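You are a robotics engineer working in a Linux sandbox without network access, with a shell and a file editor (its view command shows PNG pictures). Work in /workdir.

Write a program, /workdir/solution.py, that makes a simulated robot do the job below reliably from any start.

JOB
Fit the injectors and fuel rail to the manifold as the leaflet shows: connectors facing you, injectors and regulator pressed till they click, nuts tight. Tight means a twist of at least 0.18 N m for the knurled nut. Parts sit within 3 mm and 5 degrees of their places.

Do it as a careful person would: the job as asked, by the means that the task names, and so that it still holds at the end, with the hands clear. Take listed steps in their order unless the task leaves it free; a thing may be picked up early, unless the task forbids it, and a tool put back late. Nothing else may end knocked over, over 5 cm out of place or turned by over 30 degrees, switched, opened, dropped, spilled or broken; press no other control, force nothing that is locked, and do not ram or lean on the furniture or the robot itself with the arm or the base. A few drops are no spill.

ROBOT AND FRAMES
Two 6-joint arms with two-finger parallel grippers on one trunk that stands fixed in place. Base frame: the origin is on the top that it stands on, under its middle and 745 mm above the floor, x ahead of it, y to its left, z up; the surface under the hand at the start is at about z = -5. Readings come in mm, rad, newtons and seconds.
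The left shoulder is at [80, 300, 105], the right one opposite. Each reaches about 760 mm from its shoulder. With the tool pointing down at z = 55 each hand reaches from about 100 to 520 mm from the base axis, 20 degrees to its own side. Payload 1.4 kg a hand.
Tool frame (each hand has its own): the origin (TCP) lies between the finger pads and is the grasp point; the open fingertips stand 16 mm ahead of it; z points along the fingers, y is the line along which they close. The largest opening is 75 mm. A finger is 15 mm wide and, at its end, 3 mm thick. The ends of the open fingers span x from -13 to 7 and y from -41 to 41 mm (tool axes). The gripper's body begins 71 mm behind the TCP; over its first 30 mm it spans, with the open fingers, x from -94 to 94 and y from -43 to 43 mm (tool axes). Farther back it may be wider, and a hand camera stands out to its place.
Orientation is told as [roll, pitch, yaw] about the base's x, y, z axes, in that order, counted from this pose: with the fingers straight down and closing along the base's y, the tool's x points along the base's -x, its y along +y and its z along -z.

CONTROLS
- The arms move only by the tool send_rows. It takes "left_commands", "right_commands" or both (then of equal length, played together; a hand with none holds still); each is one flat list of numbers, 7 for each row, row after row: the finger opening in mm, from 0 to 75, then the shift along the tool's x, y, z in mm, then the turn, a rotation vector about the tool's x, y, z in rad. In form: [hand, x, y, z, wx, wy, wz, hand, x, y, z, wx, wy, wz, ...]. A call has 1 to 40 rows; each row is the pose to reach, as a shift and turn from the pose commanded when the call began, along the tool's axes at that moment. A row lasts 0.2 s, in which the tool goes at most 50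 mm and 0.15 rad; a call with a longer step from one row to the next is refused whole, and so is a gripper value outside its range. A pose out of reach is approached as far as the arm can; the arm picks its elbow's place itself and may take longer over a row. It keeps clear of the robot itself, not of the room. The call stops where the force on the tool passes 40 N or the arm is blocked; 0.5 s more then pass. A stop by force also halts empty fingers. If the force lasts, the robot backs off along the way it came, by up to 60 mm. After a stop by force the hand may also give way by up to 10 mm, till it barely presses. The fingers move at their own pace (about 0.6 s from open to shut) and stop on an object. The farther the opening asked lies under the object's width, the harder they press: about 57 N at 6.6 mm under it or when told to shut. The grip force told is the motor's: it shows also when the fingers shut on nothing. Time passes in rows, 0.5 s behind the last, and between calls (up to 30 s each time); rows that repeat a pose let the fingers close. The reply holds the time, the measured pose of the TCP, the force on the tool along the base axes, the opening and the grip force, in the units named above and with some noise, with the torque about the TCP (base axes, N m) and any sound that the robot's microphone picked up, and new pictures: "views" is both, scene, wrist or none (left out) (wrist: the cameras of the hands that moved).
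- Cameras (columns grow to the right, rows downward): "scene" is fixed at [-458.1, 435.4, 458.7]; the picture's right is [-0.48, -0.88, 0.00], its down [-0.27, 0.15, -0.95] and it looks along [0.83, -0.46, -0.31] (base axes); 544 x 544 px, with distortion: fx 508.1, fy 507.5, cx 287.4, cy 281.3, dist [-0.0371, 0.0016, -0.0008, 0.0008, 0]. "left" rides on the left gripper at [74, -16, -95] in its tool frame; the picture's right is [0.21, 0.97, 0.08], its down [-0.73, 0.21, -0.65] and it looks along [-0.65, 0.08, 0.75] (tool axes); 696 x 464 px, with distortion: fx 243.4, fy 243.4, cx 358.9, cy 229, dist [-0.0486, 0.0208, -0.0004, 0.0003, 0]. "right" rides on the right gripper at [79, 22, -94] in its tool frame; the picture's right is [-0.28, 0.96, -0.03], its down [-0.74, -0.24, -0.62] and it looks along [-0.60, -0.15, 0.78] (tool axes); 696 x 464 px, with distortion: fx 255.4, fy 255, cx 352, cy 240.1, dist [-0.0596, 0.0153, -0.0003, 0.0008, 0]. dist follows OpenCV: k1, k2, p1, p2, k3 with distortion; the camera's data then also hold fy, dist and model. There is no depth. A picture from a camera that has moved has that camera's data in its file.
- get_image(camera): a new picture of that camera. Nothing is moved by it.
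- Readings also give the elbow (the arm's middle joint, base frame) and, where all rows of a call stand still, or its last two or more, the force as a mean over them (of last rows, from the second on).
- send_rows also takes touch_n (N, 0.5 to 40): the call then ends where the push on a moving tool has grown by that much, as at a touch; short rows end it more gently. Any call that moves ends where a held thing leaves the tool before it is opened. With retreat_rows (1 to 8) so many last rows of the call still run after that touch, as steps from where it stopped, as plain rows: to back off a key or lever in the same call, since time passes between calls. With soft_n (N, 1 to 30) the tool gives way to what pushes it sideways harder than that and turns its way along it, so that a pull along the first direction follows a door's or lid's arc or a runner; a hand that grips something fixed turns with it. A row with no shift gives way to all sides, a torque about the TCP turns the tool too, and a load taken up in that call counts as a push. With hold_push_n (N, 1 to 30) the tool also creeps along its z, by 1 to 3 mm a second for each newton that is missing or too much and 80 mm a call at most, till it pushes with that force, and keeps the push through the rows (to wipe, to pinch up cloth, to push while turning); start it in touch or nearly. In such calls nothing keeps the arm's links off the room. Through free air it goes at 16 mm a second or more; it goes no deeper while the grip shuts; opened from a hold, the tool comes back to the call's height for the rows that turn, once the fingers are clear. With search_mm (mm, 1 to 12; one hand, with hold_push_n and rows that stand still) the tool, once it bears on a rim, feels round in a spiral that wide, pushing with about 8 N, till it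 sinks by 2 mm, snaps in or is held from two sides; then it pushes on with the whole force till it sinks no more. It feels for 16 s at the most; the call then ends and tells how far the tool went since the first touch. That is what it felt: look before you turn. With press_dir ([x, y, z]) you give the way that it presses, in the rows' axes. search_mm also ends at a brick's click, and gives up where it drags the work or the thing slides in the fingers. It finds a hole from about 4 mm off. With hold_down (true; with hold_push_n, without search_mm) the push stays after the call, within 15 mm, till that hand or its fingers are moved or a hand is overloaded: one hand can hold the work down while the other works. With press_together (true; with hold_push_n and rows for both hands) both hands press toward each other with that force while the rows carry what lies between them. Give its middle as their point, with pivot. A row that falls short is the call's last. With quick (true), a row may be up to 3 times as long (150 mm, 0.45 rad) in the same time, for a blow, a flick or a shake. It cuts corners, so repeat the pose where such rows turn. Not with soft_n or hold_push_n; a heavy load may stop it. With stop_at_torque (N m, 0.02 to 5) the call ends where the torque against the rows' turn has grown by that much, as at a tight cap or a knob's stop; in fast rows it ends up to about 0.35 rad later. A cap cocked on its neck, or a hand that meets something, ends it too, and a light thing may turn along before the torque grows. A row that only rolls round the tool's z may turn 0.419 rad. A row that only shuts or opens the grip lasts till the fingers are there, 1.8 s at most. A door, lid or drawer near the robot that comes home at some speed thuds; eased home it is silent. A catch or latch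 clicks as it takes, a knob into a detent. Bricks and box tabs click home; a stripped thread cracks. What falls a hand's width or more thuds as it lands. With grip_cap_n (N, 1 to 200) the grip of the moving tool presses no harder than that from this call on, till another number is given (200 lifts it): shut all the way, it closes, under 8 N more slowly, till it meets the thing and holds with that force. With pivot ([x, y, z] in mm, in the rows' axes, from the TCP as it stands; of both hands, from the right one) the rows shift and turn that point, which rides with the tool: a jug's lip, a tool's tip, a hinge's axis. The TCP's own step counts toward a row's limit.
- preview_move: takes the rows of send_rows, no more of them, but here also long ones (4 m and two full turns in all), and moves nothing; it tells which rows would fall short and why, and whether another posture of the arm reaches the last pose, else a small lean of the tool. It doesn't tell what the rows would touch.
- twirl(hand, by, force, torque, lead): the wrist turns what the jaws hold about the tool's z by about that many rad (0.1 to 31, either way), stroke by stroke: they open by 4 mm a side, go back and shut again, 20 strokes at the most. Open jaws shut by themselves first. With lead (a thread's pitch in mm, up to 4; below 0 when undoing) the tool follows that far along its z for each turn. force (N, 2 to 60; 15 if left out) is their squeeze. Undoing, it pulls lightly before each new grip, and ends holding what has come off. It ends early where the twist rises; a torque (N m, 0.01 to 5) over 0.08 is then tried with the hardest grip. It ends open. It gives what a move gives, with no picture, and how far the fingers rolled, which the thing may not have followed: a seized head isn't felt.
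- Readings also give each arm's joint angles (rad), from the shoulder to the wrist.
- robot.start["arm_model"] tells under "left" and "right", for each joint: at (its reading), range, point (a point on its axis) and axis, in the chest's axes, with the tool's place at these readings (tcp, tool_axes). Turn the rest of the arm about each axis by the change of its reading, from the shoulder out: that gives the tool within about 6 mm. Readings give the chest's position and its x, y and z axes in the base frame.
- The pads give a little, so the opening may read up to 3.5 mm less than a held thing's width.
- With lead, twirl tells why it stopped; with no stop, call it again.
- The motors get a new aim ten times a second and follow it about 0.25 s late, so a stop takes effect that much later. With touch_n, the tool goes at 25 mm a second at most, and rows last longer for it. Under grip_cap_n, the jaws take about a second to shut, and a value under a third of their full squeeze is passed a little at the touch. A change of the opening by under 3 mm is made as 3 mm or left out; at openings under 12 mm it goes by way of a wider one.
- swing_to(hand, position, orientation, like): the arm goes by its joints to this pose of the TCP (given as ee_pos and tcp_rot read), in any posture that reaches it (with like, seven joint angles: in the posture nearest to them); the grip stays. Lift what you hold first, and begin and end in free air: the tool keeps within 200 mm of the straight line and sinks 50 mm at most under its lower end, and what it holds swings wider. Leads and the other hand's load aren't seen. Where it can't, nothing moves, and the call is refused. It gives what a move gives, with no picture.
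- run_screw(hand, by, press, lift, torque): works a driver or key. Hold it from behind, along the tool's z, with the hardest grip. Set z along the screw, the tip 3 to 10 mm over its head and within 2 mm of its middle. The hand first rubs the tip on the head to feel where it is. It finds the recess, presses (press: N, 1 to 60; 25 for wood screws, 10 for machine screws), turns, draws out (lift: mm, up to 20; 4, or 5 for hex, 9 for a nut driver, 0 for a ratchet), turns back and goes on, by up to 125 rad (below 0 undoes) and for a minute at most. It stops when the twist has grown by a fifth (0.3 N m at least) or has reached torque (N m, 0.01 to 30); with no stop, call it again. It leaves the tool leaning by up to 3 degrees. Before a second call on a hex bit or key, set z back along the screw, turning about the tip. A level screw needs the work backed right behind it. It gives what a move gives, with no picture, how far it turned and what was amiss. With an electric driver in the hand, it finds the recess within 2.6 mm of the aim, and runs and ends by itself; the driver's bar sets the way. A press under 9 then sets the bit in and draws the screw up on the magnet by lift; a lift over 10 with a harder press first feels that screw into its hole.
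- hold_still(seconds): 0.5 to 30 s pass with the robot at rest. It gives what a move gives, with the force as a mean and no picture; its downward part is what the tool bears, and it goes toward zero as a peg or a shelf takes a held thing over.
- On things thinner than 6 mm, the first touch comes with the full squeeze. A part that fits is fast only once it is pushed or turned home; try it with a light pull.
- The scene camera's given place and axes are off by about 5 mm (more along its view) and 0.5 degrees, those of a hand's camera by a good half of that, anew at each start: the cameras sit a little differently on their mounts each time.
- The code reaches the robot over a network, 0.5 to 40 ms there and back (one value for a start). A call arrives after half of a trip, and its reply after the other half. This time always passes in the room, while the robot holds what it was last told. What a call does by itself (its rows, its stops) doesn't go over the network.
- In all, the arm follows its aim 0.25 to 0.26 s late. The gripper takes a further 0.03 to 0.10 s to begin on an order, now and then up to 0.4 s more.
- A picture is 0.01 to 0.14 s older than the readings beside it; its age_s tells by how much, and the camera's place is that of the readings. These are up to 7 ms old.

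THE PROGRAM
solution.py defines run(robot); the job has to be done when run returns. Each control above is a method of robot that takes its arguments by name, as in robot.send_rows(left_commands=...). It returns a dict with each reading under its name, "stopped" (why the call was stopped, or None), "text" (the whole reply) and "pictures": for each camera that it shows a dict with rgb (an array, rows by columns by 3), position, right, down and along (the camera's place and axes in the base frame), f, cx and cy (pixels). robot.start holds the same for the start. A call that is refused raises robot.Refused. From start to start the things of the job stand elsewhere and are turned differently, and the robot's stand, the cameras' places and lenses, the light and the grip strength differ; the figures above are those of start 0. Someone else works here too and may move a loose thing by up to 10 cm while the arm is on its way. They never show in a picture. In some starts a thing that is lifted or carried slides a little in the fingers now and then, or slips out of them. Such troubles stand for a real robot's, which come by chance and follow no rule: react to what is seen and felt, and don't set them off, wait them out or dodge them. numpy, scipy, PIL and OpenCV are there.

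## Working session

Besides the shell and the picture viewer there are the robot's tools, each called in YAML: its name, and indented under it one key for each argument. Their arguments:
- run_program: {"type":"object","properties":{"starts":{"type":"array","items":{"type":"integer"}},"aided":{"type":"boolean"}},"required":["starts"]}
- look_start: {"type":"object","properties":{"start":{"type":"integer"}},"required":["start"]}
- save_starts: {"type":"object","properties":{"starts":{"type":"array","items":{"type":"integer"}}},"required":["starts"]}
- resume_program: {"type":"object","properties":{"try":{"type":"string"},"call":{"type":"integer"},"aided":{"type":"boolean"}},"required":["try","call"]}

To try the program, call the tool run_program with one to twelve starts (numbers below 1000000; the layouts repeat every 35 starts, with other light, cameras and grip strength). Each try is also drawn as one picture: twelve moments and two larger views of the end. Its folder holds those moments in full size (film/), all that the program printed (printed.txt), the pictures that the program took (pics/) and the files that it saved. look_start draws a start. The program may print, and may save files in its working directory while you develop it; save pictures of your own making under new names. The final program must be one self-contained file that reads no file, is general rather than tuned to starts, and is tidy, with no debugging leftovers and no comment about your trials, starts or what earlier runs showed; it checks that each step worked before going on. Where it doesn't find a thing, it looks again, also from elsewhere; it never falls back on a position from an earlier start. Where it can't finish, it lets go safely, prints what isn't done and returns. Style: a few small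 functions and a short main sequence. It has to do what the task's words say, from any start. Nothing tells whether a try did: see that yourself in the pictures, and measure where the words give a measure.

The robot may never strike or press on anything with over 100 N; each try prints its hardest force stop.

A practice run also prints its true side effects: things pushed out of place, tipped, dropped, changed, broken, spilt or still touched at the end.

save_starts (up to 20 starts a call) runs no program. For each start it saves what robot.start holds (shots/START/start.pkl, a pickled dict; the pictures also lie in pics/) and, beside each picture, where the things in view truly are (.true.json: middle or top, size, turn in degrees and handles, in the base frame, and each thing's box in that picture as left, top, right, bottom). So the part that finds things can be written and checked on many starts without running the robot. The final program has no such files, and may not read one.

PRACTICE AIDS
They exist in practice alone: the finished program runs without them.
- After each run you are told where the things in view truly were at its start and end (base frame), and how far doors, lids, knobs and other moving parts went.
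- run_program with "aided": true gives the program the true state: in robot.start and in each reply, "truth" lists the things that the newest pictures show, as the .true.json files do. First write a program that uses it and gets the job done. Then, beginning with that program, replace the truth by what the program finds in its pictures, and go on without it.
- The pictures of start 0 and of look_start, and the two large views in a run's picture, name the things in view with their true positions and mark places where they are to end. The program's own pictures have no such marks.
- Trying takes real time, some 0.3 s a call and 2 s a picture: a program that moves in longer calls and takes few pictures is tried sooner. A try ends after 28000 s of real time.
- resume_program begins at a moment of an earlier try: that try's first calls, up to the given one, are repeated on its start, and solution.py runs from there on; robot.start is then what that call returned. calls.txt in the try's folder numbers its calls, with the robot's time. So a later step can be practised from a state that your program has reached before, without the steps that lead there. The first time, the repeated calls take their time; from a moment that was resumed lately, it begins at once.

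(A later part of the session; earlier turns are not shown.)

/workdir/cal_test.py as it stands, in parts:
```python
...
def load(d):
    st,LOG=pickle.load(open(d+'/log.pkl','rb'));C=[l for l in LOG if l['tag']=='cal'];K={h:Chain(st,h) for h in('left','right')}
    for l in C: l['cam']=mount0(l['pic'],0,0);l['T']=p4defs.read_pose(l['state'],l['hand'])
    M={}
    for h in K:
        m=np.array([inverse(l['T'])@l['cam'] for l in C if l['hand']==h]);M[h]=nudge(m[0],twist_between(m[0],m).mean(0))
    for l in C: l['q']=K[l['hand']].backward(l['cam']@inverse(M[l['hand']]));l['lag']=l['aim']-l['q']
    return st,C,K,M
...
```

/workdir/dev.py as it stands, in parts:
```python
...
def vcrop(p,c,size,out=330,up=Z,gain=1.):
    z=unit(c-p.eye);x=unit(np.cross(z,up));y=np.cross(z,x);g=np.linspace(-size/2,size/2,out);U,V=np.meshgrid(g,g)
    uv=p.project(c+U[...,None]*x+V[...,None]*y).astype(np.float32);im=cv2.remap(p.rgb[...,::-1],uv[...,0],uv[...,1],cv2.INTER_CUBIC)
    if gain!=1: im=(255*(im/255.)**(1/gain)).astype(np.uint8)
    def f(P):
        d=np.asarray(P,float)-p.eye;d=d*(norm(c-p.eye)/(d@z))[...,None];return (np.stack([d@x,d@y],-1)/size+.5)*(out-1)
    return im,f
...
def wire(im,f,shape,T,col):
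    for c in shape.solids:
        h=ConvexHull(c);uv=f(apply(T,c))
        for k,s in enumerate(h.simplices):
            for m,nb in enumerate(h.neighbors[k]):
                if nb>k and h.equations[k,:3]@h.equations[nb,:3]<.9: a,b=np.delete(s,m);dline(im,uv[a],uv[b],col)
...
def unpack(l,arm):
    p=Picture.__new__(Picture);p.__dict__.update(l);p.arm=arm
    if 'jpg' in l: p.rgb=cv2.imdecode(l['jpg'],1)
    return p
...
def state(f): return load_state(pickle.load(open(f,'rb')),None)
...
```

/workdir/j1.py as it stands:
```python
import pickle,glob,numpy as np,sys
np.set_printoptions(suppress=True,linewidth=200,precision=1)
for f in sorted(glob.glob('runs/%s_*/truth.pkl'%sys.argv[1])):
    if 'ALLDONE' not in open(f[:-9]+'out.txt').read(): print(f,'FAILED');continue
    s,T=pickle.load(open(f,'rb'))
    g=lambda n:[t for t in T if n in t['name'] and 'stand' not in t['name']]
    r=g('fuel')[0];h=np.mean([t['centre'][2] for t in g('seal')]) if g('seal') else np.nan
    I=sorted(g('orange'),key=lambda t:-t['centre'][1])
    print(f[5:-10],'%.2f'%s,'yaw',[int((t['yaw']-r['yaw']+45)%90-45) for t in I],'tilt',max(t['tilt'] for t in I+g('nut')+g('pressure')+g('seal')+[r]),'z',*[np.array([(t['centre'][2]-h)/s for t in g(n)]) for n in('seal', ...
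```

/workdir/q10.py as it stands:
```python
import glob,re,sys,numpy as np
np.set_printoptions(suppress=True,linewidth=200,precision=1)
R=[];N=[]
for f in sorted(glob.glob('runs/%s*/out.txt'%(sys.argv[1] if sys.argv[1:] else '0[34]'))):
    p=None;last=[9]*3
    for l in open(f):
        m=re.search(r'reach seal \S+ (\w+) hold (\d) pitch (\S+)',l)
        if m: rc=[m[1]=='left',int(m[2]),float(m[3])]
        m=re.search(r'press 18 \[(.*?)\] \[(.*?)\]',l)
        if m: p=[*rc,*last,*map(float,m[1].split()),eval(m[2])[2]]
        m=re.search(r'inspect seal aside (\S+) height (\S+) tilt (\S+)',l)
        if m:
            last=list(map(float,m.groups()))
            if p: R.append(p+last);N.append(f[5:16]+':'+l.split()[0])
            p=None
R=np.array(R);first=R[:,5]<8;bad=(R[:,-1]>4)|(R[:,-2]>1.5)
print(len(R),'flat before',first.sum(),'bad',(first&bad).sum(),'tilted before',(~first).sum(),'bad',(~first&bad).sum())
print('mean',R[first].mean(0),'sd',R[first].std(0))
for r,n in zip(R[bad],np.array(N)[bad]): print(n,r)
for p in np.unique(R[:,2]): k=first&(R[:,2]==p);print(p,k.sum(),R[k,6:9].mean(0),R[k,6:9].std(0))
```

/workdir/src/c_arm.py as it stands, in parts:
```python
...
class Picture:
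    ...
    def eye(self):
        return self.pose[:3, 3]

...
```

run_program:
  starts: [50,35,36,38,39,41,43,44,46,49]
  aided: true

```text
start 50: the program ran to its end; ended at 1892 s after 1031 calls; force stops 0; side effects: none; picture: runs/043_start50/film.png
truly, at the start (base frame, mm): injector seal middle [568.0, 258.0, -5.0], turned 83.0 degrees; injector seal middle [254.0, 133.0, -5.0], turned 163.0 degrees; injector seal middle [326.0, 220.0, -5.0], turned -97.0 degrees; injector seal middle [378.0, -444.0, -5.0], turned -51.0 degrees; fuel rail middle [246.0, -43.0, 13.0], turned -81.0 degrees; rail spacer middle [435.0, -404.0, 23.0], turned 129.0 degrees; rail spacer middle [218.0, -431.0, 23.0], turned -129.0 degrees; orange injector middle [426.0, -86.0, 36.0], turned -63.0 degrees; orange injector middle [548.0, 270.0, 5.0], turned 147.0 degrees; orange injector middle [275.0, 341.0, 0.0], turned 94.0 degrees; orange injector middle [308.0, -17.0, 0.0], turned 171.0 degrees; knurled nut middle [435.0, 310.0, -2.0], turned 112.0 degrees; knurled nut middle [196.0, -236.0, -2.0], turned -70.0 degrees; pressure regulator middle [308.0, -482.0, 9.0], turned 80.0 degrees; regulator stand middle [304.0, -398.0, 0.0], turned -95.0 degrees; injector stand middle [415.0, 120.0, 4.0], turned -92.0 degrees
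truly, at the end (base frame, mm): injector seal middle [381.0, -32.0, 36.0], turned -80.0 degrees; injector seal middle [384.0, -106.0, 36.0], turned 138.0 degrees; injector seal middle [388.0, -180.0, 36.0], turned 145.0 degrees; fuel rail middle [246.0, -43.0, 13.0], turned -81.0 degrees; rail spacer middle [435.0, -404.0, 23.0], turned 129.0 degrees; rail spacer middle [218.0, -431.0, 23.0], turned -129.0 degrees; orange injector middle [426.0, -86.0, 36.0], turned -63.0 degrees; orange injector middle [547.0, 266.0, 0.0], turned -34.0 degrees; orange injector middle [275.0, 341.0, 0.0], turned 94.0 degrees; orange injector middle [308.0, -17.0, 0.0], turned 171.0 degrees; knurled nut middle [196.0, -236.0, -2.0], turned -70.0 degrees; pressure regulator middle [308.0, -482.0, 9.0], turned 80.0 degrees; regulator stand middle [304.0, -398.0, 0.0], turned -95.0 degrees; injector stand middle [415.0, 120.0, 4.0], turned -92.0 degrees; leaflet middle [498.0, 597.0, 133.0], turned -177.0 degrees

start 35: the program ran to its end; ended at 3018 s after 2178 calls; force stops 1, the hardest at 40 N; side effects: none; picture: runs/043_start35/film.png
truly, at the start (base frame, mm): injector seal middle [333.0, 358.0, 0.0], turned 176.0 degrees; injector seal middle [126.0, 192.0, 0.0], turned 102.0 degrees; injector seal middle [185.0, 193.0, 0.0], turned 114.0 degrees; injector seal middle [415.0, -319.0, 0.0], turned -49.0 degrees; fuel rail middle [306.0, -70.0, 20.0], turned -78.0 degrees; rail spacer middle [252.0, -164.0, 30.0], turned 75.0 degrees; rail spacer middle [637.0, -324.0, 30.0], turned -104.0 degrees; orange injector middle [373.0, 116.0, 10.0], turned 101.0 degrees; orange injector middle [305.0, 146.0, 5.0], turned -57.0 degrees; orange injector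 middle [207.0, 115.0, 5.0], turned 143.0 degrees; orange injector middle [465.0, 182.0, 5.0], turned -74.0 degrees; knurled nut middle [514.0, 337.0, 3.0], turned 77.0 degrees; knurled nut middle [470.0, -247.0, 3.0], turned -52.0 degrees; pressure regulator middle [530.0, -444.0, 15.0], turned 3.0 degrees; injector stand middle [377.0, 227.0, 10.0], turned -79.0 degrees; regulator stand middle [364.0, -390.0, 6.0], turned -20.0 degrees
truly, at the end (base frame, mm): injector seal middle [434.0, -180.0, 44.0], turned 33.0 degrees; injector seal middle [419.0, -102.0, 44.0], turned 32.0 degrees; injector seal middle [404.0, -23.0, 44.0], turned -134.0 degrees; fuel rail middle [425.0, -64.0, 131.0], turned -79.0 degrees; rail spacer middle [423.0, 20.0, 78.0], turned 73.0 degrees; rail spacer middle [454.0, -136.0, 78.0], turned -60.0 degrees; orange injector middle [396.0, -25.0, 75.0], turned -79.0 degrees; orange injector middle [381.0, 53.0, 76.0], turned -79.0 degrees; orange injector middle [411.0, -103.0, 75.0], turned -79.0 degrees; orange injector middle [426.0, -182.0, 75.0], turned -79.0 degrees; knurled nut middle [453.0, -136.0, 126.0], turned 22.0 degrees; knurled nut middle [423.0, 21.0, 126.0], turned -41.0 degrees; pressure regulator middle [440.0, -221.0, 174.0], turned -55.0 degrees; regulator stand middle [364.0, -390.0, 6.0], turned -20.0 degrees; injector stand middle [377.0, 227.0, 10.0], turned -79.0 degrees; leaflet middle [411.0, 700.0, 118.0], turned -175.0 degrees

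start 36: the program ran to its end; ended at 2332 s after 1630 calls; force stops 0; side effects: none; picture: runs/043_start36/film.png
truly, at the start (base frame, mm): injector seal middle [407.0, 311.0, 1.0], turned -155.0 degrees; injector seal middle [186.0, 238.0, 1.0], turned 130.0 degrees; injector seal middle [111.0, -56.0, 1.0], turned -12.0 degrees; injector seal middle [251.0, 224.0, 1.0], turned 132.0 degrees; fuel rail middle [248.0, -72.0, 20.0], turned -80.0 degrees; rail spacer middle [495.0, -430.0, 30.0], turned -70.0 degrees; rail spacer middle [517.0, -23.0, 30.0], turned 126.0 degrees; orange injector middle [144.0, 318.0, 5.0], turned 10.0 degrees; orange injector middle [107.0, 166.0, 5.0], turned 137.0 degrees; orange injector middle [223.0, 158.0, 5.0], turned 106.0 degrees; orange injector middle [311.0, -59.0, 9.0], turned 177.0 degrees; knurled nut middle [180.0, -106.0, 3.0], turned -116.0 degrees; knurled nut middle [462.0, -227.0, 3.0], turned 24.0 degrees; pressure regulator middle [304.0, -335.0, 16.0], turned 32.0 degrees; injector stand middle [372.0, 261.0, 10.0], turned -43.0 degrees; regulator stand middle [384.0, -275.0, 6.0], turned -67.0 degrees
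truly, at the end (base frame, mm): injector seal middle [391.0, -147.0, 45.0], turned -34.0 degrees; injector seal middle [375.0, -70.0, 45.0], turned -41.0 degrees; injector seal middle [359.0, 7.0, 45.0], turned -127.0 degrees; fuel rail middle [381.0, -33.0, 131.0], turned -79.0 degrees; rail spacer middle [409.0, -103.0, 78.0], turned -104.0 degrees; rail spacer middle [378.0, 52.0, 78.0], turned 166.0 degrees; orange injector middle [383.0, -149.0, 75.0], turned -77.0 degrees; orange injector middle [368.0, -72.0, 75.0], turned -79.0 degrees; orange injector middle [352.0, 6.0, 75.0], turned -78.0 degrees; orange injector middle [336.0, 83.0, 75.0], turned -78.0 degrees; knurled nut middle [378.0, 52.0, 125.0], turned -169.0 degrees; knurled nut middle [410.0, -103.0, 125.0], turned -169.0 degrees; pressure regulator middle [397.0, -188.0, 173.0], turned 146.0 degrees; regulator stand middle [384.0, -275.0, 6.0], turned -67.0 degrees; injector stand middle [372.0, 261.0, 10.0], turned -43.0 degrees

start 38: the program ran to its end; ended at 2361 s after 1626 calls; force stops 0; side effects: none; picture: runs/043_start38/film.png
truly, at the start (base frame, mm): injector seal middle [496.0, 181.0, 0.0], turned 42.0 degrees; injector seal middle [313.0, 237.0, 0.0], turned 61.0 degrees; injector seal middle [568.0, 234.0, 0.0], turned 5.0 degrees; fuel rail middle [297.0, -23.0, 19.0], turned -118.0 degrees; rail spacer middle [181.0, -243.0, 26.0], turned 171.0 degrees; rail spacer middle [335.0, -210.0, 26.0], turned -171.0 degrees; orange injector middle [410.0, 450.0, 4.0], turned 41.0 degrees; orange injector middle [268.0, 318.0, 4.0], turned -71.0 degrees; orange injector middle [324.0, 208.0, 4.0], turned -84.0 degrees; orange injector middle [615.0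, 360.0, 4.0], turned 136.0 degrees; knurled nut middle [427.0, -317.0, 2.0], turned 8.0 degrees; knurled nut middle [156.0, -186.0, 2.0], turned -130.0 degrees; pressure regulator middle [171.0, -42.0, 13.0], turned -85.0 degrees; injector stand middle [432.0, 246.0, 14.0], turned -107.0 degrees; regulator stand middle [258.0, -217.0, 4.0], turned -55.0 degrees; leaflet middle [640.0, -39.0, 134.0], turned -93.0 degrees
truly, at the end (base frame, mm): injector seal middle [399.0, 102.0, 40.0], turned 8.0 degrees; injector seal middle [391.0, 29.0, 40.0], turned -151.0 degrees; injector seal middle [374.0, -117.0, 40.0], turned 110.0 degrees; injector seal middle [383.0, -44.0, 40.0], turned 96.0 degrees; fuel rail middle [399.0, -12.0, 119.0], turned -97.0 degrees; rail spacer middle [404.0, -83.0, 71.0], turned -153.0 degrees; rail spacer middle [420.0, 62.0, 71.0], turned -133.0 degrees; orange injector middle [367.0, -115.0, 68.0], turned -97.0 degrees; orange injector middle [384.0, 30.0, 68.0], turned -97.0 degrees; orange injector middle [392.0, 102.0, 68.0], turned -96.0 degrees; orange injector middle [376.0, -43.0, 68.0], turned -97.0 degrees; knurled nut middle [403.0, -83.0, 115.0], turned 37.0 degrees; knurled nut middle [420.0, 63.0, 115.0], turned -92.0 degrees; pressure regulator middle [368.0, -153.0, 159.0], turned -135.0 degrees; regulator stand middle [258.0, -217.0, 4.0], turned -55.0 degrees; injector stand middle [432.0, 246.0, 14.0], turned -107.0 degrees

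start 39: the program ran to its end; ended at 2567 s after 1797 calls; force stops 0; side effects: none; picture: runs/043_start39/film.png
truly, at the start (base frame, mm): injector seal middle [410.0, -310.0, -4.0], turned -164.0 degrees; injector seal middle [443.0, 121.0, -4.0], turned 47.0 degrees; injector seal middle [237.0, 34.0, -4.0], turned -133.0 degrees; fuel rail middle [206.0, -195.0, 13.0], turned -82.0 degrees; rail spacer middle [476.0, -285.0, 22.0], turned -92.0 degrees; rail spacer middle [434.0, -440.0, 22.0], turned 135.0 degrees; orange injector middle [538.0, 290.0, 0.0], turned 62.0 degrees; orange injector middle [261.0, -56.0, 0.0], turned -167.0 degrees; orange injector middle [107.0, 71.0, 0.0], turned -54.0 degrees; orange injector middle [448.0, 255.0, 0.0], turned 7.0 degrees; knurled nut middle [266.0, -481.0, -2.0], turned 91.0 degrees; pressure regulator middle [561.0, -364.0, 9.0], turned -20.0 degrees; regulator stand middle [363.0, -370.0, 19.0], turned 66.0 degrees; injector stand middle [323.0, 255.0, 4.0], turned -86.0 degrees; leaflet middle [632.0, 1.0, 131.0], turned -78.0 degrees; leaflet middle [392.0, 665.0, 131.0], turned -171.0 degrees
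truly, at the end (base frame, mm): injector seal middle [394.0, -121.0, 35.0], turned -101.0 degrees; injector seal middle [372.0, 21.0, 35.0], turned -108.0 degrees; injector seal middle [405.0, -192.0, 35.0], turned 16.0 degrees; injector seal middle [383.0, -50.0, 35.0], turned 151.0 degrees; fuel rail middle [401.0, -87.0, 113.0], turned -81.0 degrees; rail spacer middle [401.0, -11.0, 65.0], turned -12.0 degrees; rail spacer middle [423.0, -152.0, 65.0], turned -59.0 degrees; orange injector middle [398.0, -193.0, 63.0], turned -81.0 degrees; orange injector middle [365.0, 19.0, 63.0], turned -81.0 degrees; orange injector middle [376.0, -52.0, 62.0], turned -81.0 degrees; orange injector middle [387.0, -122.0, 63.0], turned -81.0 degrees; knurled nut middle [401.0, -11.0, 108.0], turned -166.0 degrees; knurled nut middle [423.0, -152.0, 108.0], turned -87.0 degrees; pressure regulator middle [409.0, -227.0, 151.0], turned -179.0 degrees; regulator stand middle [361.0, -371.0, 19.0], turned -117.0 degrees; injector stand middle [326.0, 259.0, 4.0], turned -86.0 degrees

start 41: the program ran to its end; ended at 2515 s after 1665 calls; force stops 0; side effects: none; picture: runs/043_start41/film.png
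truly, at the start (base frame, mm): injector seal middle [564.0, 113.0, 4.0], turned 168.0 degrees; injector seal middle [480.0, 237.0, 4.0], turned -19.0 degrees; injector seal middle [497.0, -321.0, 4.0], turned 149.0 degrees; injector seal middle [232.0, 261.0, 4.0], turned 135.0 degrees; fuel rail middle [252.0, -177.0, 23.0], turned -88.0 degrees; rail spacer middle [444.0, -361.0, 32.0], turned 146.0 degrees; rail spacer middle [419.0, -302.0, 32.0], turned 36.0 degrees; orange injector middle [513.0, 129.0, 8.0], turned 70.0 degrees; orange injector middle [259.0, 63.0, 8.0], turned -169.0 degrees; orange injector middle [338.0, -63.0, 16.0], turned -23.0 degrees; orange injector middle [122.0, 88.0, 8.0], turned 134.0 degrees; knurled nut middle [141.0, 25.0, 6.0], turned -139.0 degrees; knurled nut middle [548.0, -304.0, 6.0], turned 84.0 degrees; pressure regulator middle [263.0, -440.0, 18.0], turned -113.0 degrees; injector stand middle [379.0, 217.0, 13.0], turned -56.0 degrees; regulator stand middle [357.0, -418.0, 9.0], turned -94.0 degrees
truly, at the end (base frame, mm): injector seal middle [417.0, -214.0, 47.0], turned 20.0 degrees; injector seal middle [368.0, 15.0, 47.0], turned -54.0 degrees; injector seal middle [384.0, -61.0, 47.0], turned 156.0 degrees; injector seal middle [400.0, -138.0, 47.0], turned 31.0 degrees; fuel rail middle [406.0, -101.0, 131.0], turned -78.0 degrees; rail spacer middle [435.0, -170.0, 79.0], turned 95.0 degrees; rail spacer middle [401.0, -18.0, 79.0], turned -12.0 degrees; orange injector middle [377.0, -63.0, 77.0], turned -78.0 degrees; orange injector middle [410.0, -216.0, 77.0], turned -78.0 degrees; orange injector middle [360.0, 13.0, 77.0], turned -78.0 degrees; orange injector middle [393.0, -140.0, 77.0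], turned -78.0 degrees; knurled nut middle [402.0, -18.0, 126.0], turned 167.0 degrees; knurled nut middle [435.0, -170.0, 126.0], turned -173.0 degrees; pressure regulator middle [424.0, -253.0, 173.0], turned -123.0 degrees; regulator stand middle [357.0, -418.0, 9.0], turned -94.0 degrees; injector stand middle [379.0, 217.0, 13.0], turned -56.0 degrees

start 43: the program ran to its end; ended at 2675 s after 1829 calls; force stops 0; side effects: none; picture: runs/043_start43/film.png
truly, at the start (base frame, mm): injector seal middle [319.0, -13.0, 5.0], turned 160.0 degrees; injector seal middle [288.0, 125.0, 5.0], turned -8.0 degrees; injector seal middle [474.0, -408.0, 5.0], turned -157.0 degrees; injector seal middle [432.0, 288.0, 5.0], turned 148.0 degrees; fuel rail middle [189.0, -127.0, 25.0], turned -66.0 degrees; rail spacer middle [416.0, -441.0, 35.0], turned 165.0 degrees; rail spacer middle [423.0, -239.0, 35.0], turned 150.0 degrees; orange injector middle [198.0, 187.0, 10.0], turned 162.0 degrees; orange injector middle [311.0, -140.0, 10.0], turned -70.0 degrees; orange injector middle [388.0, 130.0, 55.0], turned 19.0 degrees; orange injector middle [202.0, 341.0, 10.0], turned 173.0 degrees; knurled nut middle [307.0, 73.0, 8.0], turned -166.0 degrees; knurled nut middle [447.0, -350.0, 8.0], turned 116.0 degrees; pressure regulator middle [601.0, -351.0, 20.0], turned -34.0 degrees; injector stand middle [333.0, 270.0, 15.0], turned -82.0 degrees; regulator stand middle [355.0, -354.0, 10.0], turned -28.0 degrees
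truly, at the end (base frame, mm): injector seal middle [393.0, 8.0, 50.0], turned 149.0 degrees; injector seal middle [407.0, -70.0, 50.0], turned -55.0 degrees; injector seal middle [421.0, -150.0, 50.0], turned -9.0 degrees; fuel rail middle [414.0, -32.0, 137.0], turned -80.0 degrees; rail spacer middle [441.0, -105.0, 83.0], turned -122.0 degrees; rail spacer middle [413.0, 53.0, 83.0], turned -115.0 degrees; orange injector middle [371.0, 86.0, 80.0], turned -78.0 degrees; orange injector middle [385.0, 7.0, 80.0], turned -80.0 degrees; orange injector middle [414.0, -151.0, 80.0], turned -81.0 degrees; orange injector middle [400.0, -72.0, 80.0], turned -81.0 degrees; knurled nut middle [413.0, 53.0, 131.0], turned 121.0 degrees; knurled nut middle [441.0, -105.0, 131.0], turned 67.0 degrees; pressure regulator middle [428.0, -190.0, 179.0], turned -150.0 degrees; regulator stand middle [355.0, -354.0, 10.0], turned -28.0 degrees; injector stand middle [333.0, 270.0, 15.0], turned -82.0 degrees

start 44: the program ran to its end; ended at 2435 s after 1767 calls; force stops 0; side effects: none; picture: runs/043_start44/film.png
truly, at the start (base frame, mm): injector seal middle [219.0, 307.0, 1.0], turned 58.0 degrees; injector seal middle [123.0, -236.0, 1.0], turned -125.0 degrees; injector seal middle [497.0, 107.0, 1.0], turned -27.0 degrees; injector seal middle [249.0, 244.0, 1.0], turned -169.0 degrees; fuel rail middle [153.0, -58.0, 18.0], turned -79.0 degrees; rail spacer middle [356.0, -343.0, 27.0], turned 47.0 degrees; rail spacer middle [442.0, -304.0, 27.0], turned -8.0 degrees; orange injector middle [440.0, 346.0, 5.0], turned 124.0 degrees; orange injector middle [370.0, 127.0, 5.0], turned 161.0 degrees; orange injector middle [564.0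, 166.0, 5.0], turned -167.0 degrees; orange injector middle [314.0, 162.0, 5.0], turned -78.0 degrees; knurled nut middle [220.0, 99.0, 3.0], turned -162.0 degrees; knurled nut middle [282.0, -478.0, 3.0], turned 176.0 degrees; pressure regulator middle [288.0, -373.0, 14.0], turned 71.0 degrees; injector stand middle [457.0, 213.0, 9.0], turned -99.0 degrees; regulator stand middle [219.0, -316.0, 6.0], turned -111.0 degrees
truly, at the end (base frame, mm): injector seal middle [374.0, -192.0, 40.0], turned 176.0 degrees; injector seal middle [395.0, -52.0, 40.0], turned 36.0 degrees; injector seal middle [405.0, 18.0, 40.0], turned -40.0 degrees; injector seal middle [384.0, -122.0, 40.0], turned -127.0 degrees; fuel rail middle [401.0, -92.0, 117.0], turned -99.0 degrees; rail spacer middle [403.0, -160.0, 70.0], turned 133.0 degrees; rail spacer middle [424.0, -20.0, 70.0], turned -66.0 degrees; orange injector middle [367.0, -191.0, 67.0], turned -99.0 degrees; orange injector middle [398.0, 19.0, 67.0], turned -97.0 degrees; orange injector middle [378.0, -121.0, 67.0], turned -99.0 degrees; orange injector middle [388.0, -51.0, 68.0], turned -101.0 degrees; knurled nut middle [424.0, -20.0, 112.0], turned 127.0 degrees; knurled nut middle [403.0, -160.0, 112.0], turned 85.0 degrees; pressure regulator middle [368.0, -227.0, 155.0], turned 149.0 degrees; regulator stand middle [219.0, -316.0, 6.0], turned -111.0 degrees; injector stand middle [457.0, 213.0, 9.0], turned -99.0 degrees

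start 46: the program ran to its end; ended at 2771 s after 1958 calls; force stops 1, the hardest at 40 N; side effects: none; picture: runs/043_start46/film.png
truly, at the start (base frame, mm): injector seal middle [125.0, -12.0, -3.0], turned -40.0 degrees; injector seal middle [309.0, 356.0, -3.0], turned -63.0 degrees; injector seal middle [581.0, 409.0, -3.0], turned 28.0 degrees; injector seal middle [440.0, -259.0, -3.0], turned 18.0 degrees; fuel rail middle [297.0, -3.0, 16.0], turned -85.0 degrees; rail spacer middle [391.0, -190.0, 26.0], turned -40.0 degrees; rail spacer middle [223.0, -80.0, 26.0], turned -141.0 degrees; orange injector middle [237.0, 286.0, 2.0], turned 23.0 degrees; orange injector middle [419.0, 267.0, 2.0], turned 179.0 degrees; orange injector middle [526.0, 256.0, 2.0], turned 44.0 degrees; orange injector middle [584.0, 382.0, 2.0], turned 36.0 degrees; knurled nut middle [212.0, 397.0, 0.0], turned -170.0 degrees; knurled nut middle [242.0, -296.0, 0.0], turned -126.0 degrees; pressure regulator middle [460.0, -338.0, 12.0], turned 59.0 degrees; injector stand middle [380.0, 292.0, 6.0], turned -101.0 degrees; regulator stand middle [359.0, -276.0, 2.0], turned -111.0 degrees
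truly, at the end (base frame, mm): injector seal middle [387.0, 53.0, 41.0], turned -66.0 degrees; injector seal middle [378.0, 132.0, 41.0], turned 26.0 degrees; injector seal middle [395.0, -25.0, 41.0], turned 121.0 degrees; fuel rail middle [405.0, 12.0, 127.0], turned -84.0 degrees; rail spacer middle [427.0, -61.0, 74.0], turned 28.0 degrees; rail spacer middle [409.0, 96.0, 74.0], turned 150.0 degrees; orange injector middle [388.0, -26.0, 71.0], turned -84.0 degrees; orange injector middle [370.0, 131.0, 71.0], turned -82.0 degrees; orange injector middle [379.0, 52.0, 71.0], turned -84.0 degrees; orange injector middle [397.0, -105.0, 72.0], turned -82.0 degrees; knurled nut middle [409.0, 95.0, 121.0], turned -139.0 degrees; knurled nut middle [427.0, -62.0, 121.0], turned -61.0 degrees; pressure regulator middle [408.0, -144.0, 170.0], turned -54.0 degrees; regulator stand middle [359.0, -276.0, 2.0], turned -111.0 degrees; injector stand middle [380.0, 292.0, 6.0], turned -101.0 degrees

start 49: the program ran to its end; ended at 2635 s after 1915 calls; force stops 0; side effects: none; picture: runs/043_start49/film.png
truly, at the start (base frame, mm): injector seal middle [534.0, 82.0, 3.0], turned -78.0 degrees; injector seal middle [284.0, -310.0, 3.0], turned -37.0 degrees; injector seal middle [331.0, -352.0, 3.0], turned -177.0 degrees; fuel rail middle [285.0, -112.0, 21.0], turned -103.0 degrees; rail spacer middle [125.0, -251.0, 30.0], turned -22.0 degrees; rail spacer middle [447.0, -484.0, 30.0], turned 24.0 degrees; orange injector middle [482.0, 90.0, 7.0], turned -79.0 degrees; orange injector middle [484.0, 54.0, 12.0], turned 89.0 degrees; orange injector middle [627.0, 129.0, 7.0], turned -165.0 degrees; orange injector middle [220.0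, 114.0, 7.0], turned -62.0 degrees; knurled nut middle [309.0, 274.0, 5.0], turned 102.0 degrees; knurled nut middle [388.0, 380.0, 5.0], turned -40.0 degrees; pressure regulator middle [132.0, -145.0, 17.0], turned -105.0 degrees; injector stand middle [482.0, 230.0, 12.0], turned -59.0 degrees; regulator stand middle [206.0, -361.0, 27.0], turned -114.0 degrees; leaflet middle [620.0, -181.0, 135.0], turned -100.0 degrees
truly, at the end (base frame, mm): injector seal middle [398.0, 9.0, 44.0], turned -95.0 degrees; injector seal middle [370.0, -135.0, 44.0], turned 167.0 degrees; injector seal middle [384.0, -63.0, 44.0], turned -169.0 degrees; injector seal middle [356.0, -207.0, 44.0], turned 145.0 degrees; fuel rail middle [388.0, -105.0, 123.0], turned -101.0 degrees; rail spacer middle [415.0, -32.0, 74.0], turned 153.0 degrees; rail spacer middle [387.0, -176.0, 74.0], turned 65.0 degrees; orange injector middle [391.0, 10.0, 72.0], turned -101.0 degrees; orange injector middle [349.0, -206.0, 72.0], turned -102.0 degrees; orange injector middle [363.0, -134.0, 72.0], turned -101.0 degrees; orange injector middle [377.0, -62.0, 72.0], turned -101.0 degrees; knurled nut middle [416.0, -32.0, 118.0], turned 158.0 degrees; knurled nut middle [387.0, -176.0, 118.0], turned 166.0 degrees; pressure regulator middle [347.0, -243.0, 162.0], turned -146.0 degrees; regulator stand middle [206.0, -361.0, 27.0], turned -114.0 degrees; injector stand middle [482.0, 230.0, 12.0], turned -59.0 degrees
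```

```bash
cd /workdir; python3 j1.py 043; N=14 ./mis 043; python3 q10.py 043 2>/dev/null | cut -c1-150; tail -n 30 runs/043_start50/out.txt | grep -A8 FAILED | cut -c1-150
```

```text
043_start35 1.05 yaw [0, 0, 0, 0] tilt 1 z [0. 0. 0. 0.] [29.6 30.5 29.6 29.6] [32.4 32.4] [78.2 78.2] [83.] [124.]
043_start36 1.04 yaw [1, 1, 0, 2] tilt 1 z [0. 0. 0. 0.] [28.8 28.8 28.8 28.8] [31.7 31.7] [76.8 76.8] [82.6] [122.9]
043_start38 0.96 yaw [1, 0, 0, 0] tilt 2 z [0. 0. 0. 0.] [29.1 29.1 29.1 29.1] [32.3 32.3] [78.1 78.1] [82.2] [123.9]
043_start39 0.94 yaw [0, 0, 0, 0] tilt 1 z [0. 0. 0. 0.] [29.8 29.8 28.8 29.8] [32. 32.] [77.8 77.8] [83.1] [123.6]
043_start41 1.03 yaw [0, 0, 0, 0] tilt 1 z [0. 0. 0. 0.] [29.3 29.3 29.3 29.3] [31.2 31.2] [77.1 77.1] [81.9] [122.9]
043_start43 1.06 yaw [2, 0, -1, -1] tilt 1 z [0. 0. 0. 0.] [28.4 28.4 28.4 28.4] [31.3 31.3] [76.8 76.8] [82.5] [122.3]
043_start44 0.93 yaw [2, -2, 0, 0] tilt 1 z [0. 0. 0. 0.] [29. 29. 29. 30.] [32.2 32.2] [77.2 77.2] [82.6] [123.3]
043_start46 1.04 yaw [2, 0, 0, 2] tilt 2 z [0. 0. 0. 0.] [28.8 28.8 28.8 29.8] [31.7 31.7] [76.9 76.9] [82.6] [123.9]
043_start49 0.96 yaw [0, 0, 0, -1] tilt 2 z [0. 0. 0. 0.] [29.1 29.1 29.1 29.1] [31.2 31.2] [76.9 76.9] [82.1] [122.7]
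runs/043_start50/truth.pkl FAILED
== runs/043_start35
265  (right hand): force 40 N  [push_seal, press] 
499  (left hand): SLIP [approach, travel] 
967 the injector is not where it was put [inspect] 
== runs/043_start36
596 the injector is gone [take] 
== runs/043_start38
== runs/043_start39
133 the seal is gone [take] 
266  (left hand): SLIP [put_down, approach, travel] 
312  (left hand): SLIP [put_down] 
461  (right hand): SLIP [approach, travel] 
== runs/043_start41
72 no hand can take the seal [plan] 
183  (right hand): SLIP [approach, travel] 
213 no hand can take the seal [plan] 
247 the fingers missed the seal [take] 
699 the injector is gone [take] 
== runs/043_start43
== runs/043_start44
== runs/043_start46
115  (left hand): force 40 N  [push_seal, press] 
== runs/043_start49
408 no hand can take the injector [plan] 
627 the injector was pushed along [set_aside, shove] 
1769 the regulator is gone [take] 
== runs/043_start50
409 the fingers missed the seal [take] 
434 no hand can take the seal [plan] 
436 no hand can get at the seal [set_aside, shove] 
436 no hand can get at the seal [set_aside, shove] 
462 no hand can get at the seal [set_aside, shove] 
462 no hand can get at the seal [set_aside, shove] 
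471 the seal was pushed along [set_aside, shove] 
29 flat before 24 bad 1 tilted before 5 bad 0
mean [ 0.2  0.   0.6  0.7  3.8  1.9 -0.4  0.1 -3.7 18.1  0.4  0.1  1.1] sd [0.4 0.  1.9 0.3 0.5 1.4 1.7 2.1 1.3 1.4 0.2 0.6 0.8]
043_start50:318 [ 0.   0.   0.   1.4  3.9  5.3 -0.7 -1.8 -0.4 19.6  0.7  3.   3.9]
-7.0 0 [nan nan nan] [nan nan nan]
0.0 22 [-0.2  0.1 -3.7] [1.6 2.2 1.3]
7.0 2 [-3.   0.5 -4. ] [0.7 0.6 0.3]
15.0 0 [nan nan nan] [nan nan nan]
998 1807 FAILED ),t.pose)[0]<9 for t in b.things): install(b,n,at,f)
                                                                                                    ~~~~~~~^^^^^^^^^^
  File "solution.py", line 1916, in install
    thing = min(bench.loose(name), key=lambda thing: (way := norm((thing.pose - site)[:3, 3])) + 200 * thing.mishaps * (way > 20))
                ~~~~~~~~~~~^^^^^^
  File "solution.py", line 1369, in loose
    raise Mishap(f"no {name} was found")
<run_path>.Mishap: no seal was found
```

```bash
cd /workdir; A=390 N=45 W=200 ./lg 043_start50 'plan|grip|refit|register|settle|MISHAP|shove|!!|thud' | awk '$1<480'; grep stock runs/043_start50/out.txt | sed -E 's/ +/ /g' | awk '{print}' | cut -c1-520 | tail -6 | head -3
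```

```text
392 638 register right 0.45 [1.44 0.55 -0.41 6.14 -0.35 -1.57] doubt 0
392 638 register left 0.48 [-1.36 1.42 1.2 0.98 2.48 2.11] doubt 0
392 638 refit seal 0.72 1.19 [-0.18 -0.21 -0.91 -0.64 -1.07 -0.01]
392 638 plan seal [564.1 259.56 4.19] relay 0.70 left hold 0 pitch -15 [162.47 -64.3 0. ]
398 679 refit seal 0.16 0.00 [-3.59 6.13 -0.09 0.03 0.08 -0.39]
400 680 settle left 2 [-0.61 1.56 -1.75] [2.14 -5.19 1.58 -3.88 2.27 -0.83]
401 682 settle left 1 [-0.72 -0.63 0.05] [2.14 -5.19 1.58 -3.88 2.27 -0.83]
404 684 settle left 3 [-2.38 -0.43 -1.16] [1.47 -5.09 0.47 -2.47 -0.34 1.59]
406 687 grip seal width 0 of 19.5 0 off [1.54 -0.9 0.84]
409 690 MISHAP the fingers missed the seal [set_in bring take] [([624 198 -5] tilt 0 yaw 85 [-10 0])]
434 729 MISHAP no hand can take the seal [set_in bring plan] [([624 198 -5] tilt 0 yaw 85 [-10 0])]
436 764 MISHAP no hand can get at the seal [set_aside shove] [([624 198 -5] tilt 0 yaw 85 [-10 0])]
436 764 MISHAP no hand can get at the seal [set_aside shove] [([624 198 -5] tilt 0 yaw 85 [-10 0])]
462 829 MISHAP no hand can get at the seal [set_aside shove] [([624 198 -5] tilt 0 yaw 85 [-10 0])]
462 829 MISHAP no hand can get at the seal [set_aside shove] [([624 198 -5] tilt 0 yaw 85 [-10 0])]
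462 829 shove seal left 21.90 [639.53 211.12 15.98] [583.15 206.19 15.98] [0.44 -0.58 -0.68]
467 839 settle left 3 [0.12 0.35 0.36] [0.7 4.15 -11.04 3.78 -3.52 2.58]
469 841 settle left 2 [0.26 -0.09 1.44] [0.54 4.48 -9.84 4.23 -3.22 0.23]
471 848 MISHAP the seal was pushed along [set_aside shove] [([584 189 -5] tilt 0 yaw 85 [-10 0])]
460 794 stock rail[234. -54. 21.] seal[ 386. -180. 46.] seal[ 383. -106. 46.] seal[378. -32. 46.] injector stand[411. 120. 14.] regulator stand[ 304. -399. 10.] injector[281. 337. 9.] injector[311. -8. 9.] injector[535. 264. 12.] regulator[ 308. -484. 20.] nut[ 195. -237. 9.] nut[430. 311. 9.] spacer[ 435. -403. 31.] spacer[ 218. -432. 31.] seal[620. 200. 4.]
499 878 stock rail[234. -54. 21.] seal[ 386. -180. 46.] seal[ 383. -106. 46.] seal[378. -32. 46.] injector stand[411. 120. 14.] regulator stand[ 304. -399. 10.] injector[281. 337. 9.] injector[311. -8. 9.] injector[535. 264. 12.] regulator[ 308. -484. 20.] nut[ 195. -237. 9.] nut[430. 311. 9.] spacer[ 435. -403. 31.] spacer[ 218. -432. 31.]
623 1123 stock rail[234. -54. 21.] seal[ 386. -180. 46.] seal[ 383. -106. 46.] seal[378. -32. 46.] injector stand[411. 120. 14.] regulator stand[ 304. -399. 10.] injector[281. 337. 9.] injector[311. -8. 9.] injector[535. 264. 12.] regulator[ 308. -484. 20.] nut[ 195. -237. 9.] nut[430. 311. 9.] spacer[ 435. -403. 31.] spacer[ 218. -432. 31.]
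```

View /workdir/runs/043_start50/film.png

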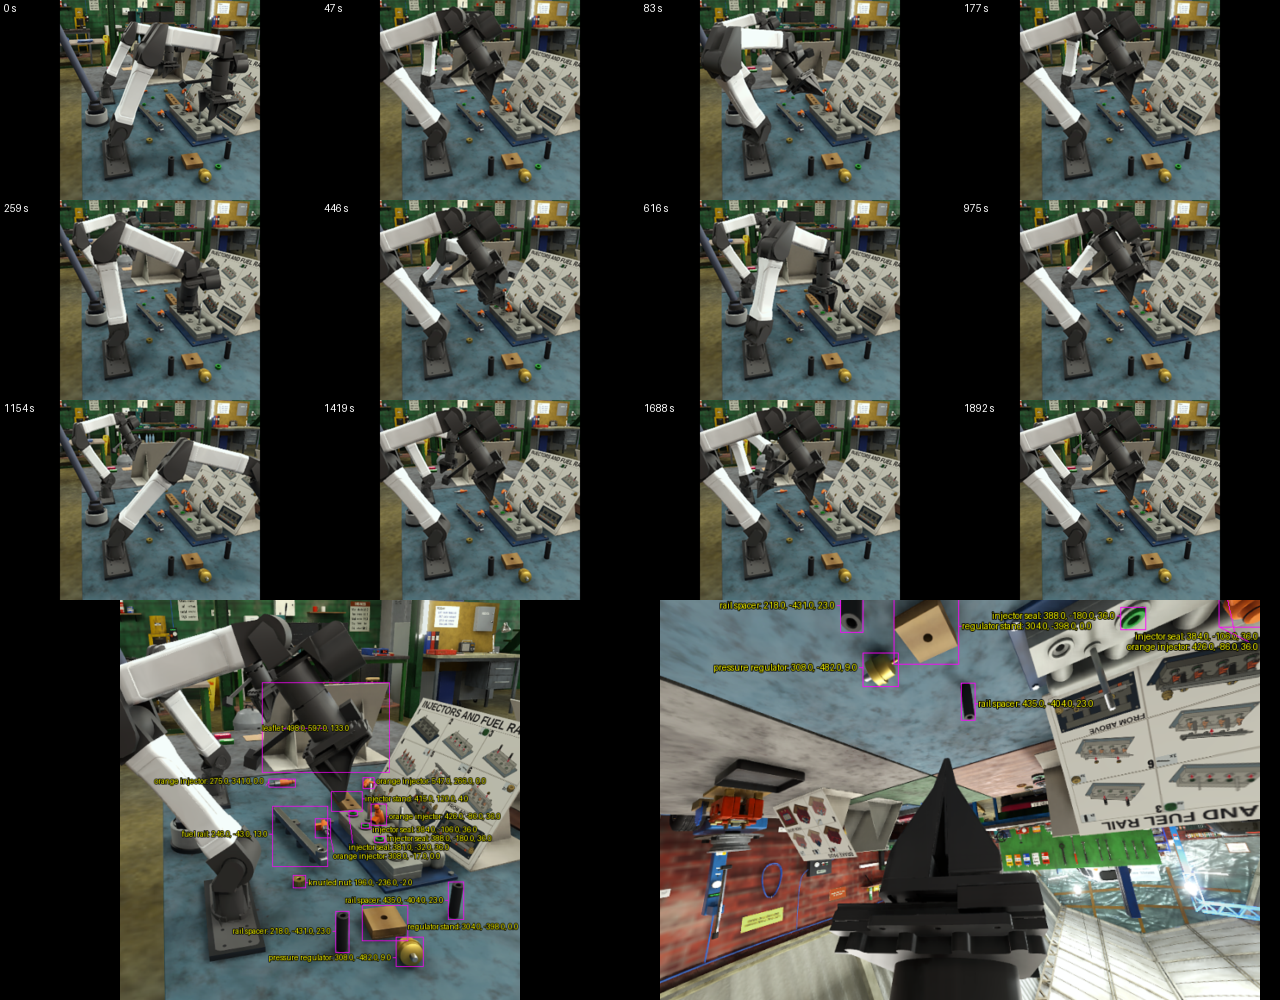

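```bash
cd /workdir; cat src/h_find.py | sed -n 1,330p | grep -n "def " ; grep -n "def find_leaflet" -A26 src/h_find.py; cat > z1.py <<'E'
from dev import *
b=state('runs/043_start50/s/0471_state.pkl')
near,L=pickle.load(open('runs/043_start50/s/0499_search.pkl','rb'))
P=[unpack(l,[a for a in b.arms if a.name==l['hand']][0]) for l in L]
ims=[]
for p in P:
    im,f=vcrop(p,np.array([580,191,5.]),400,380,up=Z+.01*X,gain=1.2);wire(im,f,b.fixed[1],np.eye(4),(0,255,255));ims.append(im)
cv2.imwrite('v/a.png',np.vstack([np.hstack(ims[:4]),np.hstack(ims[4:8])]))
print(b.fixed[1].solids)
E
python3 z1.py
```

```text
5:def bench_grid(z, step=2.0, near=None, depth=(44, 740)):
11:def plan_view(pictures, layer, points, steep=3):
21:def summits(values, points, count, apart=5):
28:def best_views(pictures, t, points, count, screens=()):
39:def holes(pictures, z, count):
48:def facing(left, right, z):
54:def find_manifold(pictures):
74:def balance_colours(arms, pictures, manifold, scale):
83:def robust_fit(terms, values, scales):
92:def find_leaflet(points, manifold):
104:def find_neighbours(pictures):
106:    def blueness(picture):
121:def ramp(values, low, high):
126:def tint_layer(picture, tint):
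143:def tint_at(pictures, tint, points, steep=0):
151:    def __init__(self, name, count, shape, tint, support, tilts, tinted=slice(None), round_=False, lookalikes=()):
163:    def resting(self, tilts):
167:    def leeway(self, t, shift, tumbled):
173:    def likeness(self, poses, pictures):
179:def make_kinds(scale):
195:def guess_poses(kind, spot, pictures, tumbled, rng):
219:def tinted_spots(kind, pictures, solid, tumbled, near):
237:def merit(kind, t, support, pictures):
242:def room_under(kind, t, solid):
248:def right_way_round(kind, t, support, pictures, screens, tumbled):
263:def sighting(kind, spot, pictures, screens, tumbled, rng):
283:def sightings(kind, pictures, screens, known, least, tumbled, near):
300:def find_rail(kind, pictures, scale, screens):
312:def find_toppled_rail(kind, pictures, scale, screens):
92:def find_leaflet(points, manifold):
93-    """The easel behind the manifold, from the points seen on its face."""
94-    frame = pose(manifold[:3, 3] * [1, 1, 0], manifold[:3, :3])
95-    points = apply(inverse(frame), points)
96-    points = points[(abs(points - [260, 0, 190]) < [160, 450, 140]).all(1)]
97-    if len(points) < 40:
98-        return Shape()
99-    face, trust = robust_fit(np.c_[points[:, 1:], np.ones(len(points))], points[:, 0], (30, 2))
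100-    sides = np.percentile(points[trust > 0.5, 1], [0.3, 99.7]) + [-28, 28]
101-    return hull(*[[face @ [y, z, 1] + behind, y, z] for y in sides for z, behind in ((0, -6), (0, 215), (295, -6), (295, 40))]).moved(frame)
102-
103-
104-def find_neighbours(pictures):
105-    """Walls a little beyond the bench's sides, where other things stand."""
106-    def blueness(picture):
107-        rgb = np.log(cv2.blur(picture.rgb * picture.arm.gains, (5, 5)) + 8)
108-        return rgb[..., 2] - rgb[..., 0]
109-
110-    grid = bench_grid(0, 6.0)[15:]
111-    blue = plan_view(pictures, blueness, grid)
112-    bench = cv2.morphologyEx(np.uint8(blue > 0.45 * np.median(blue[:30, 40:-40])), cv2.MORPH_OPEN, np.ones((5, 5)))
113-    rows, walls = bench.any(1), Shape()
114-    for side in (-1, 1):
115-        ends = np.where(bench, side * grid[..., 1], 0).max(1)[rows]
116-        (slope, y), _ = robust_fit(np.c_[grid[rows, 0, 0], np.ones(len(ends))], ends, (60, 6))
117-        walls += hull(*[[x, side * (slope * x + y + out), z] for x in (140, 900) for out in (12, 400) for z in (0, 295)])
118-    return walls
[array([[ 538.54, -298.71,    0.5 ],
       [ 759.18, -286.21,    1.21],
       [ 709.66, -288.95,  296.05],
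       [ 755.59, -286.35,  296.2 ],
       [ 488.24,  185.27,    0.32],
       [ 708.88,  197.78,    1.03],
       [ 659.37,  195.03,  295.88],
       [ 705.29,  197.64,  296.02]])]
```

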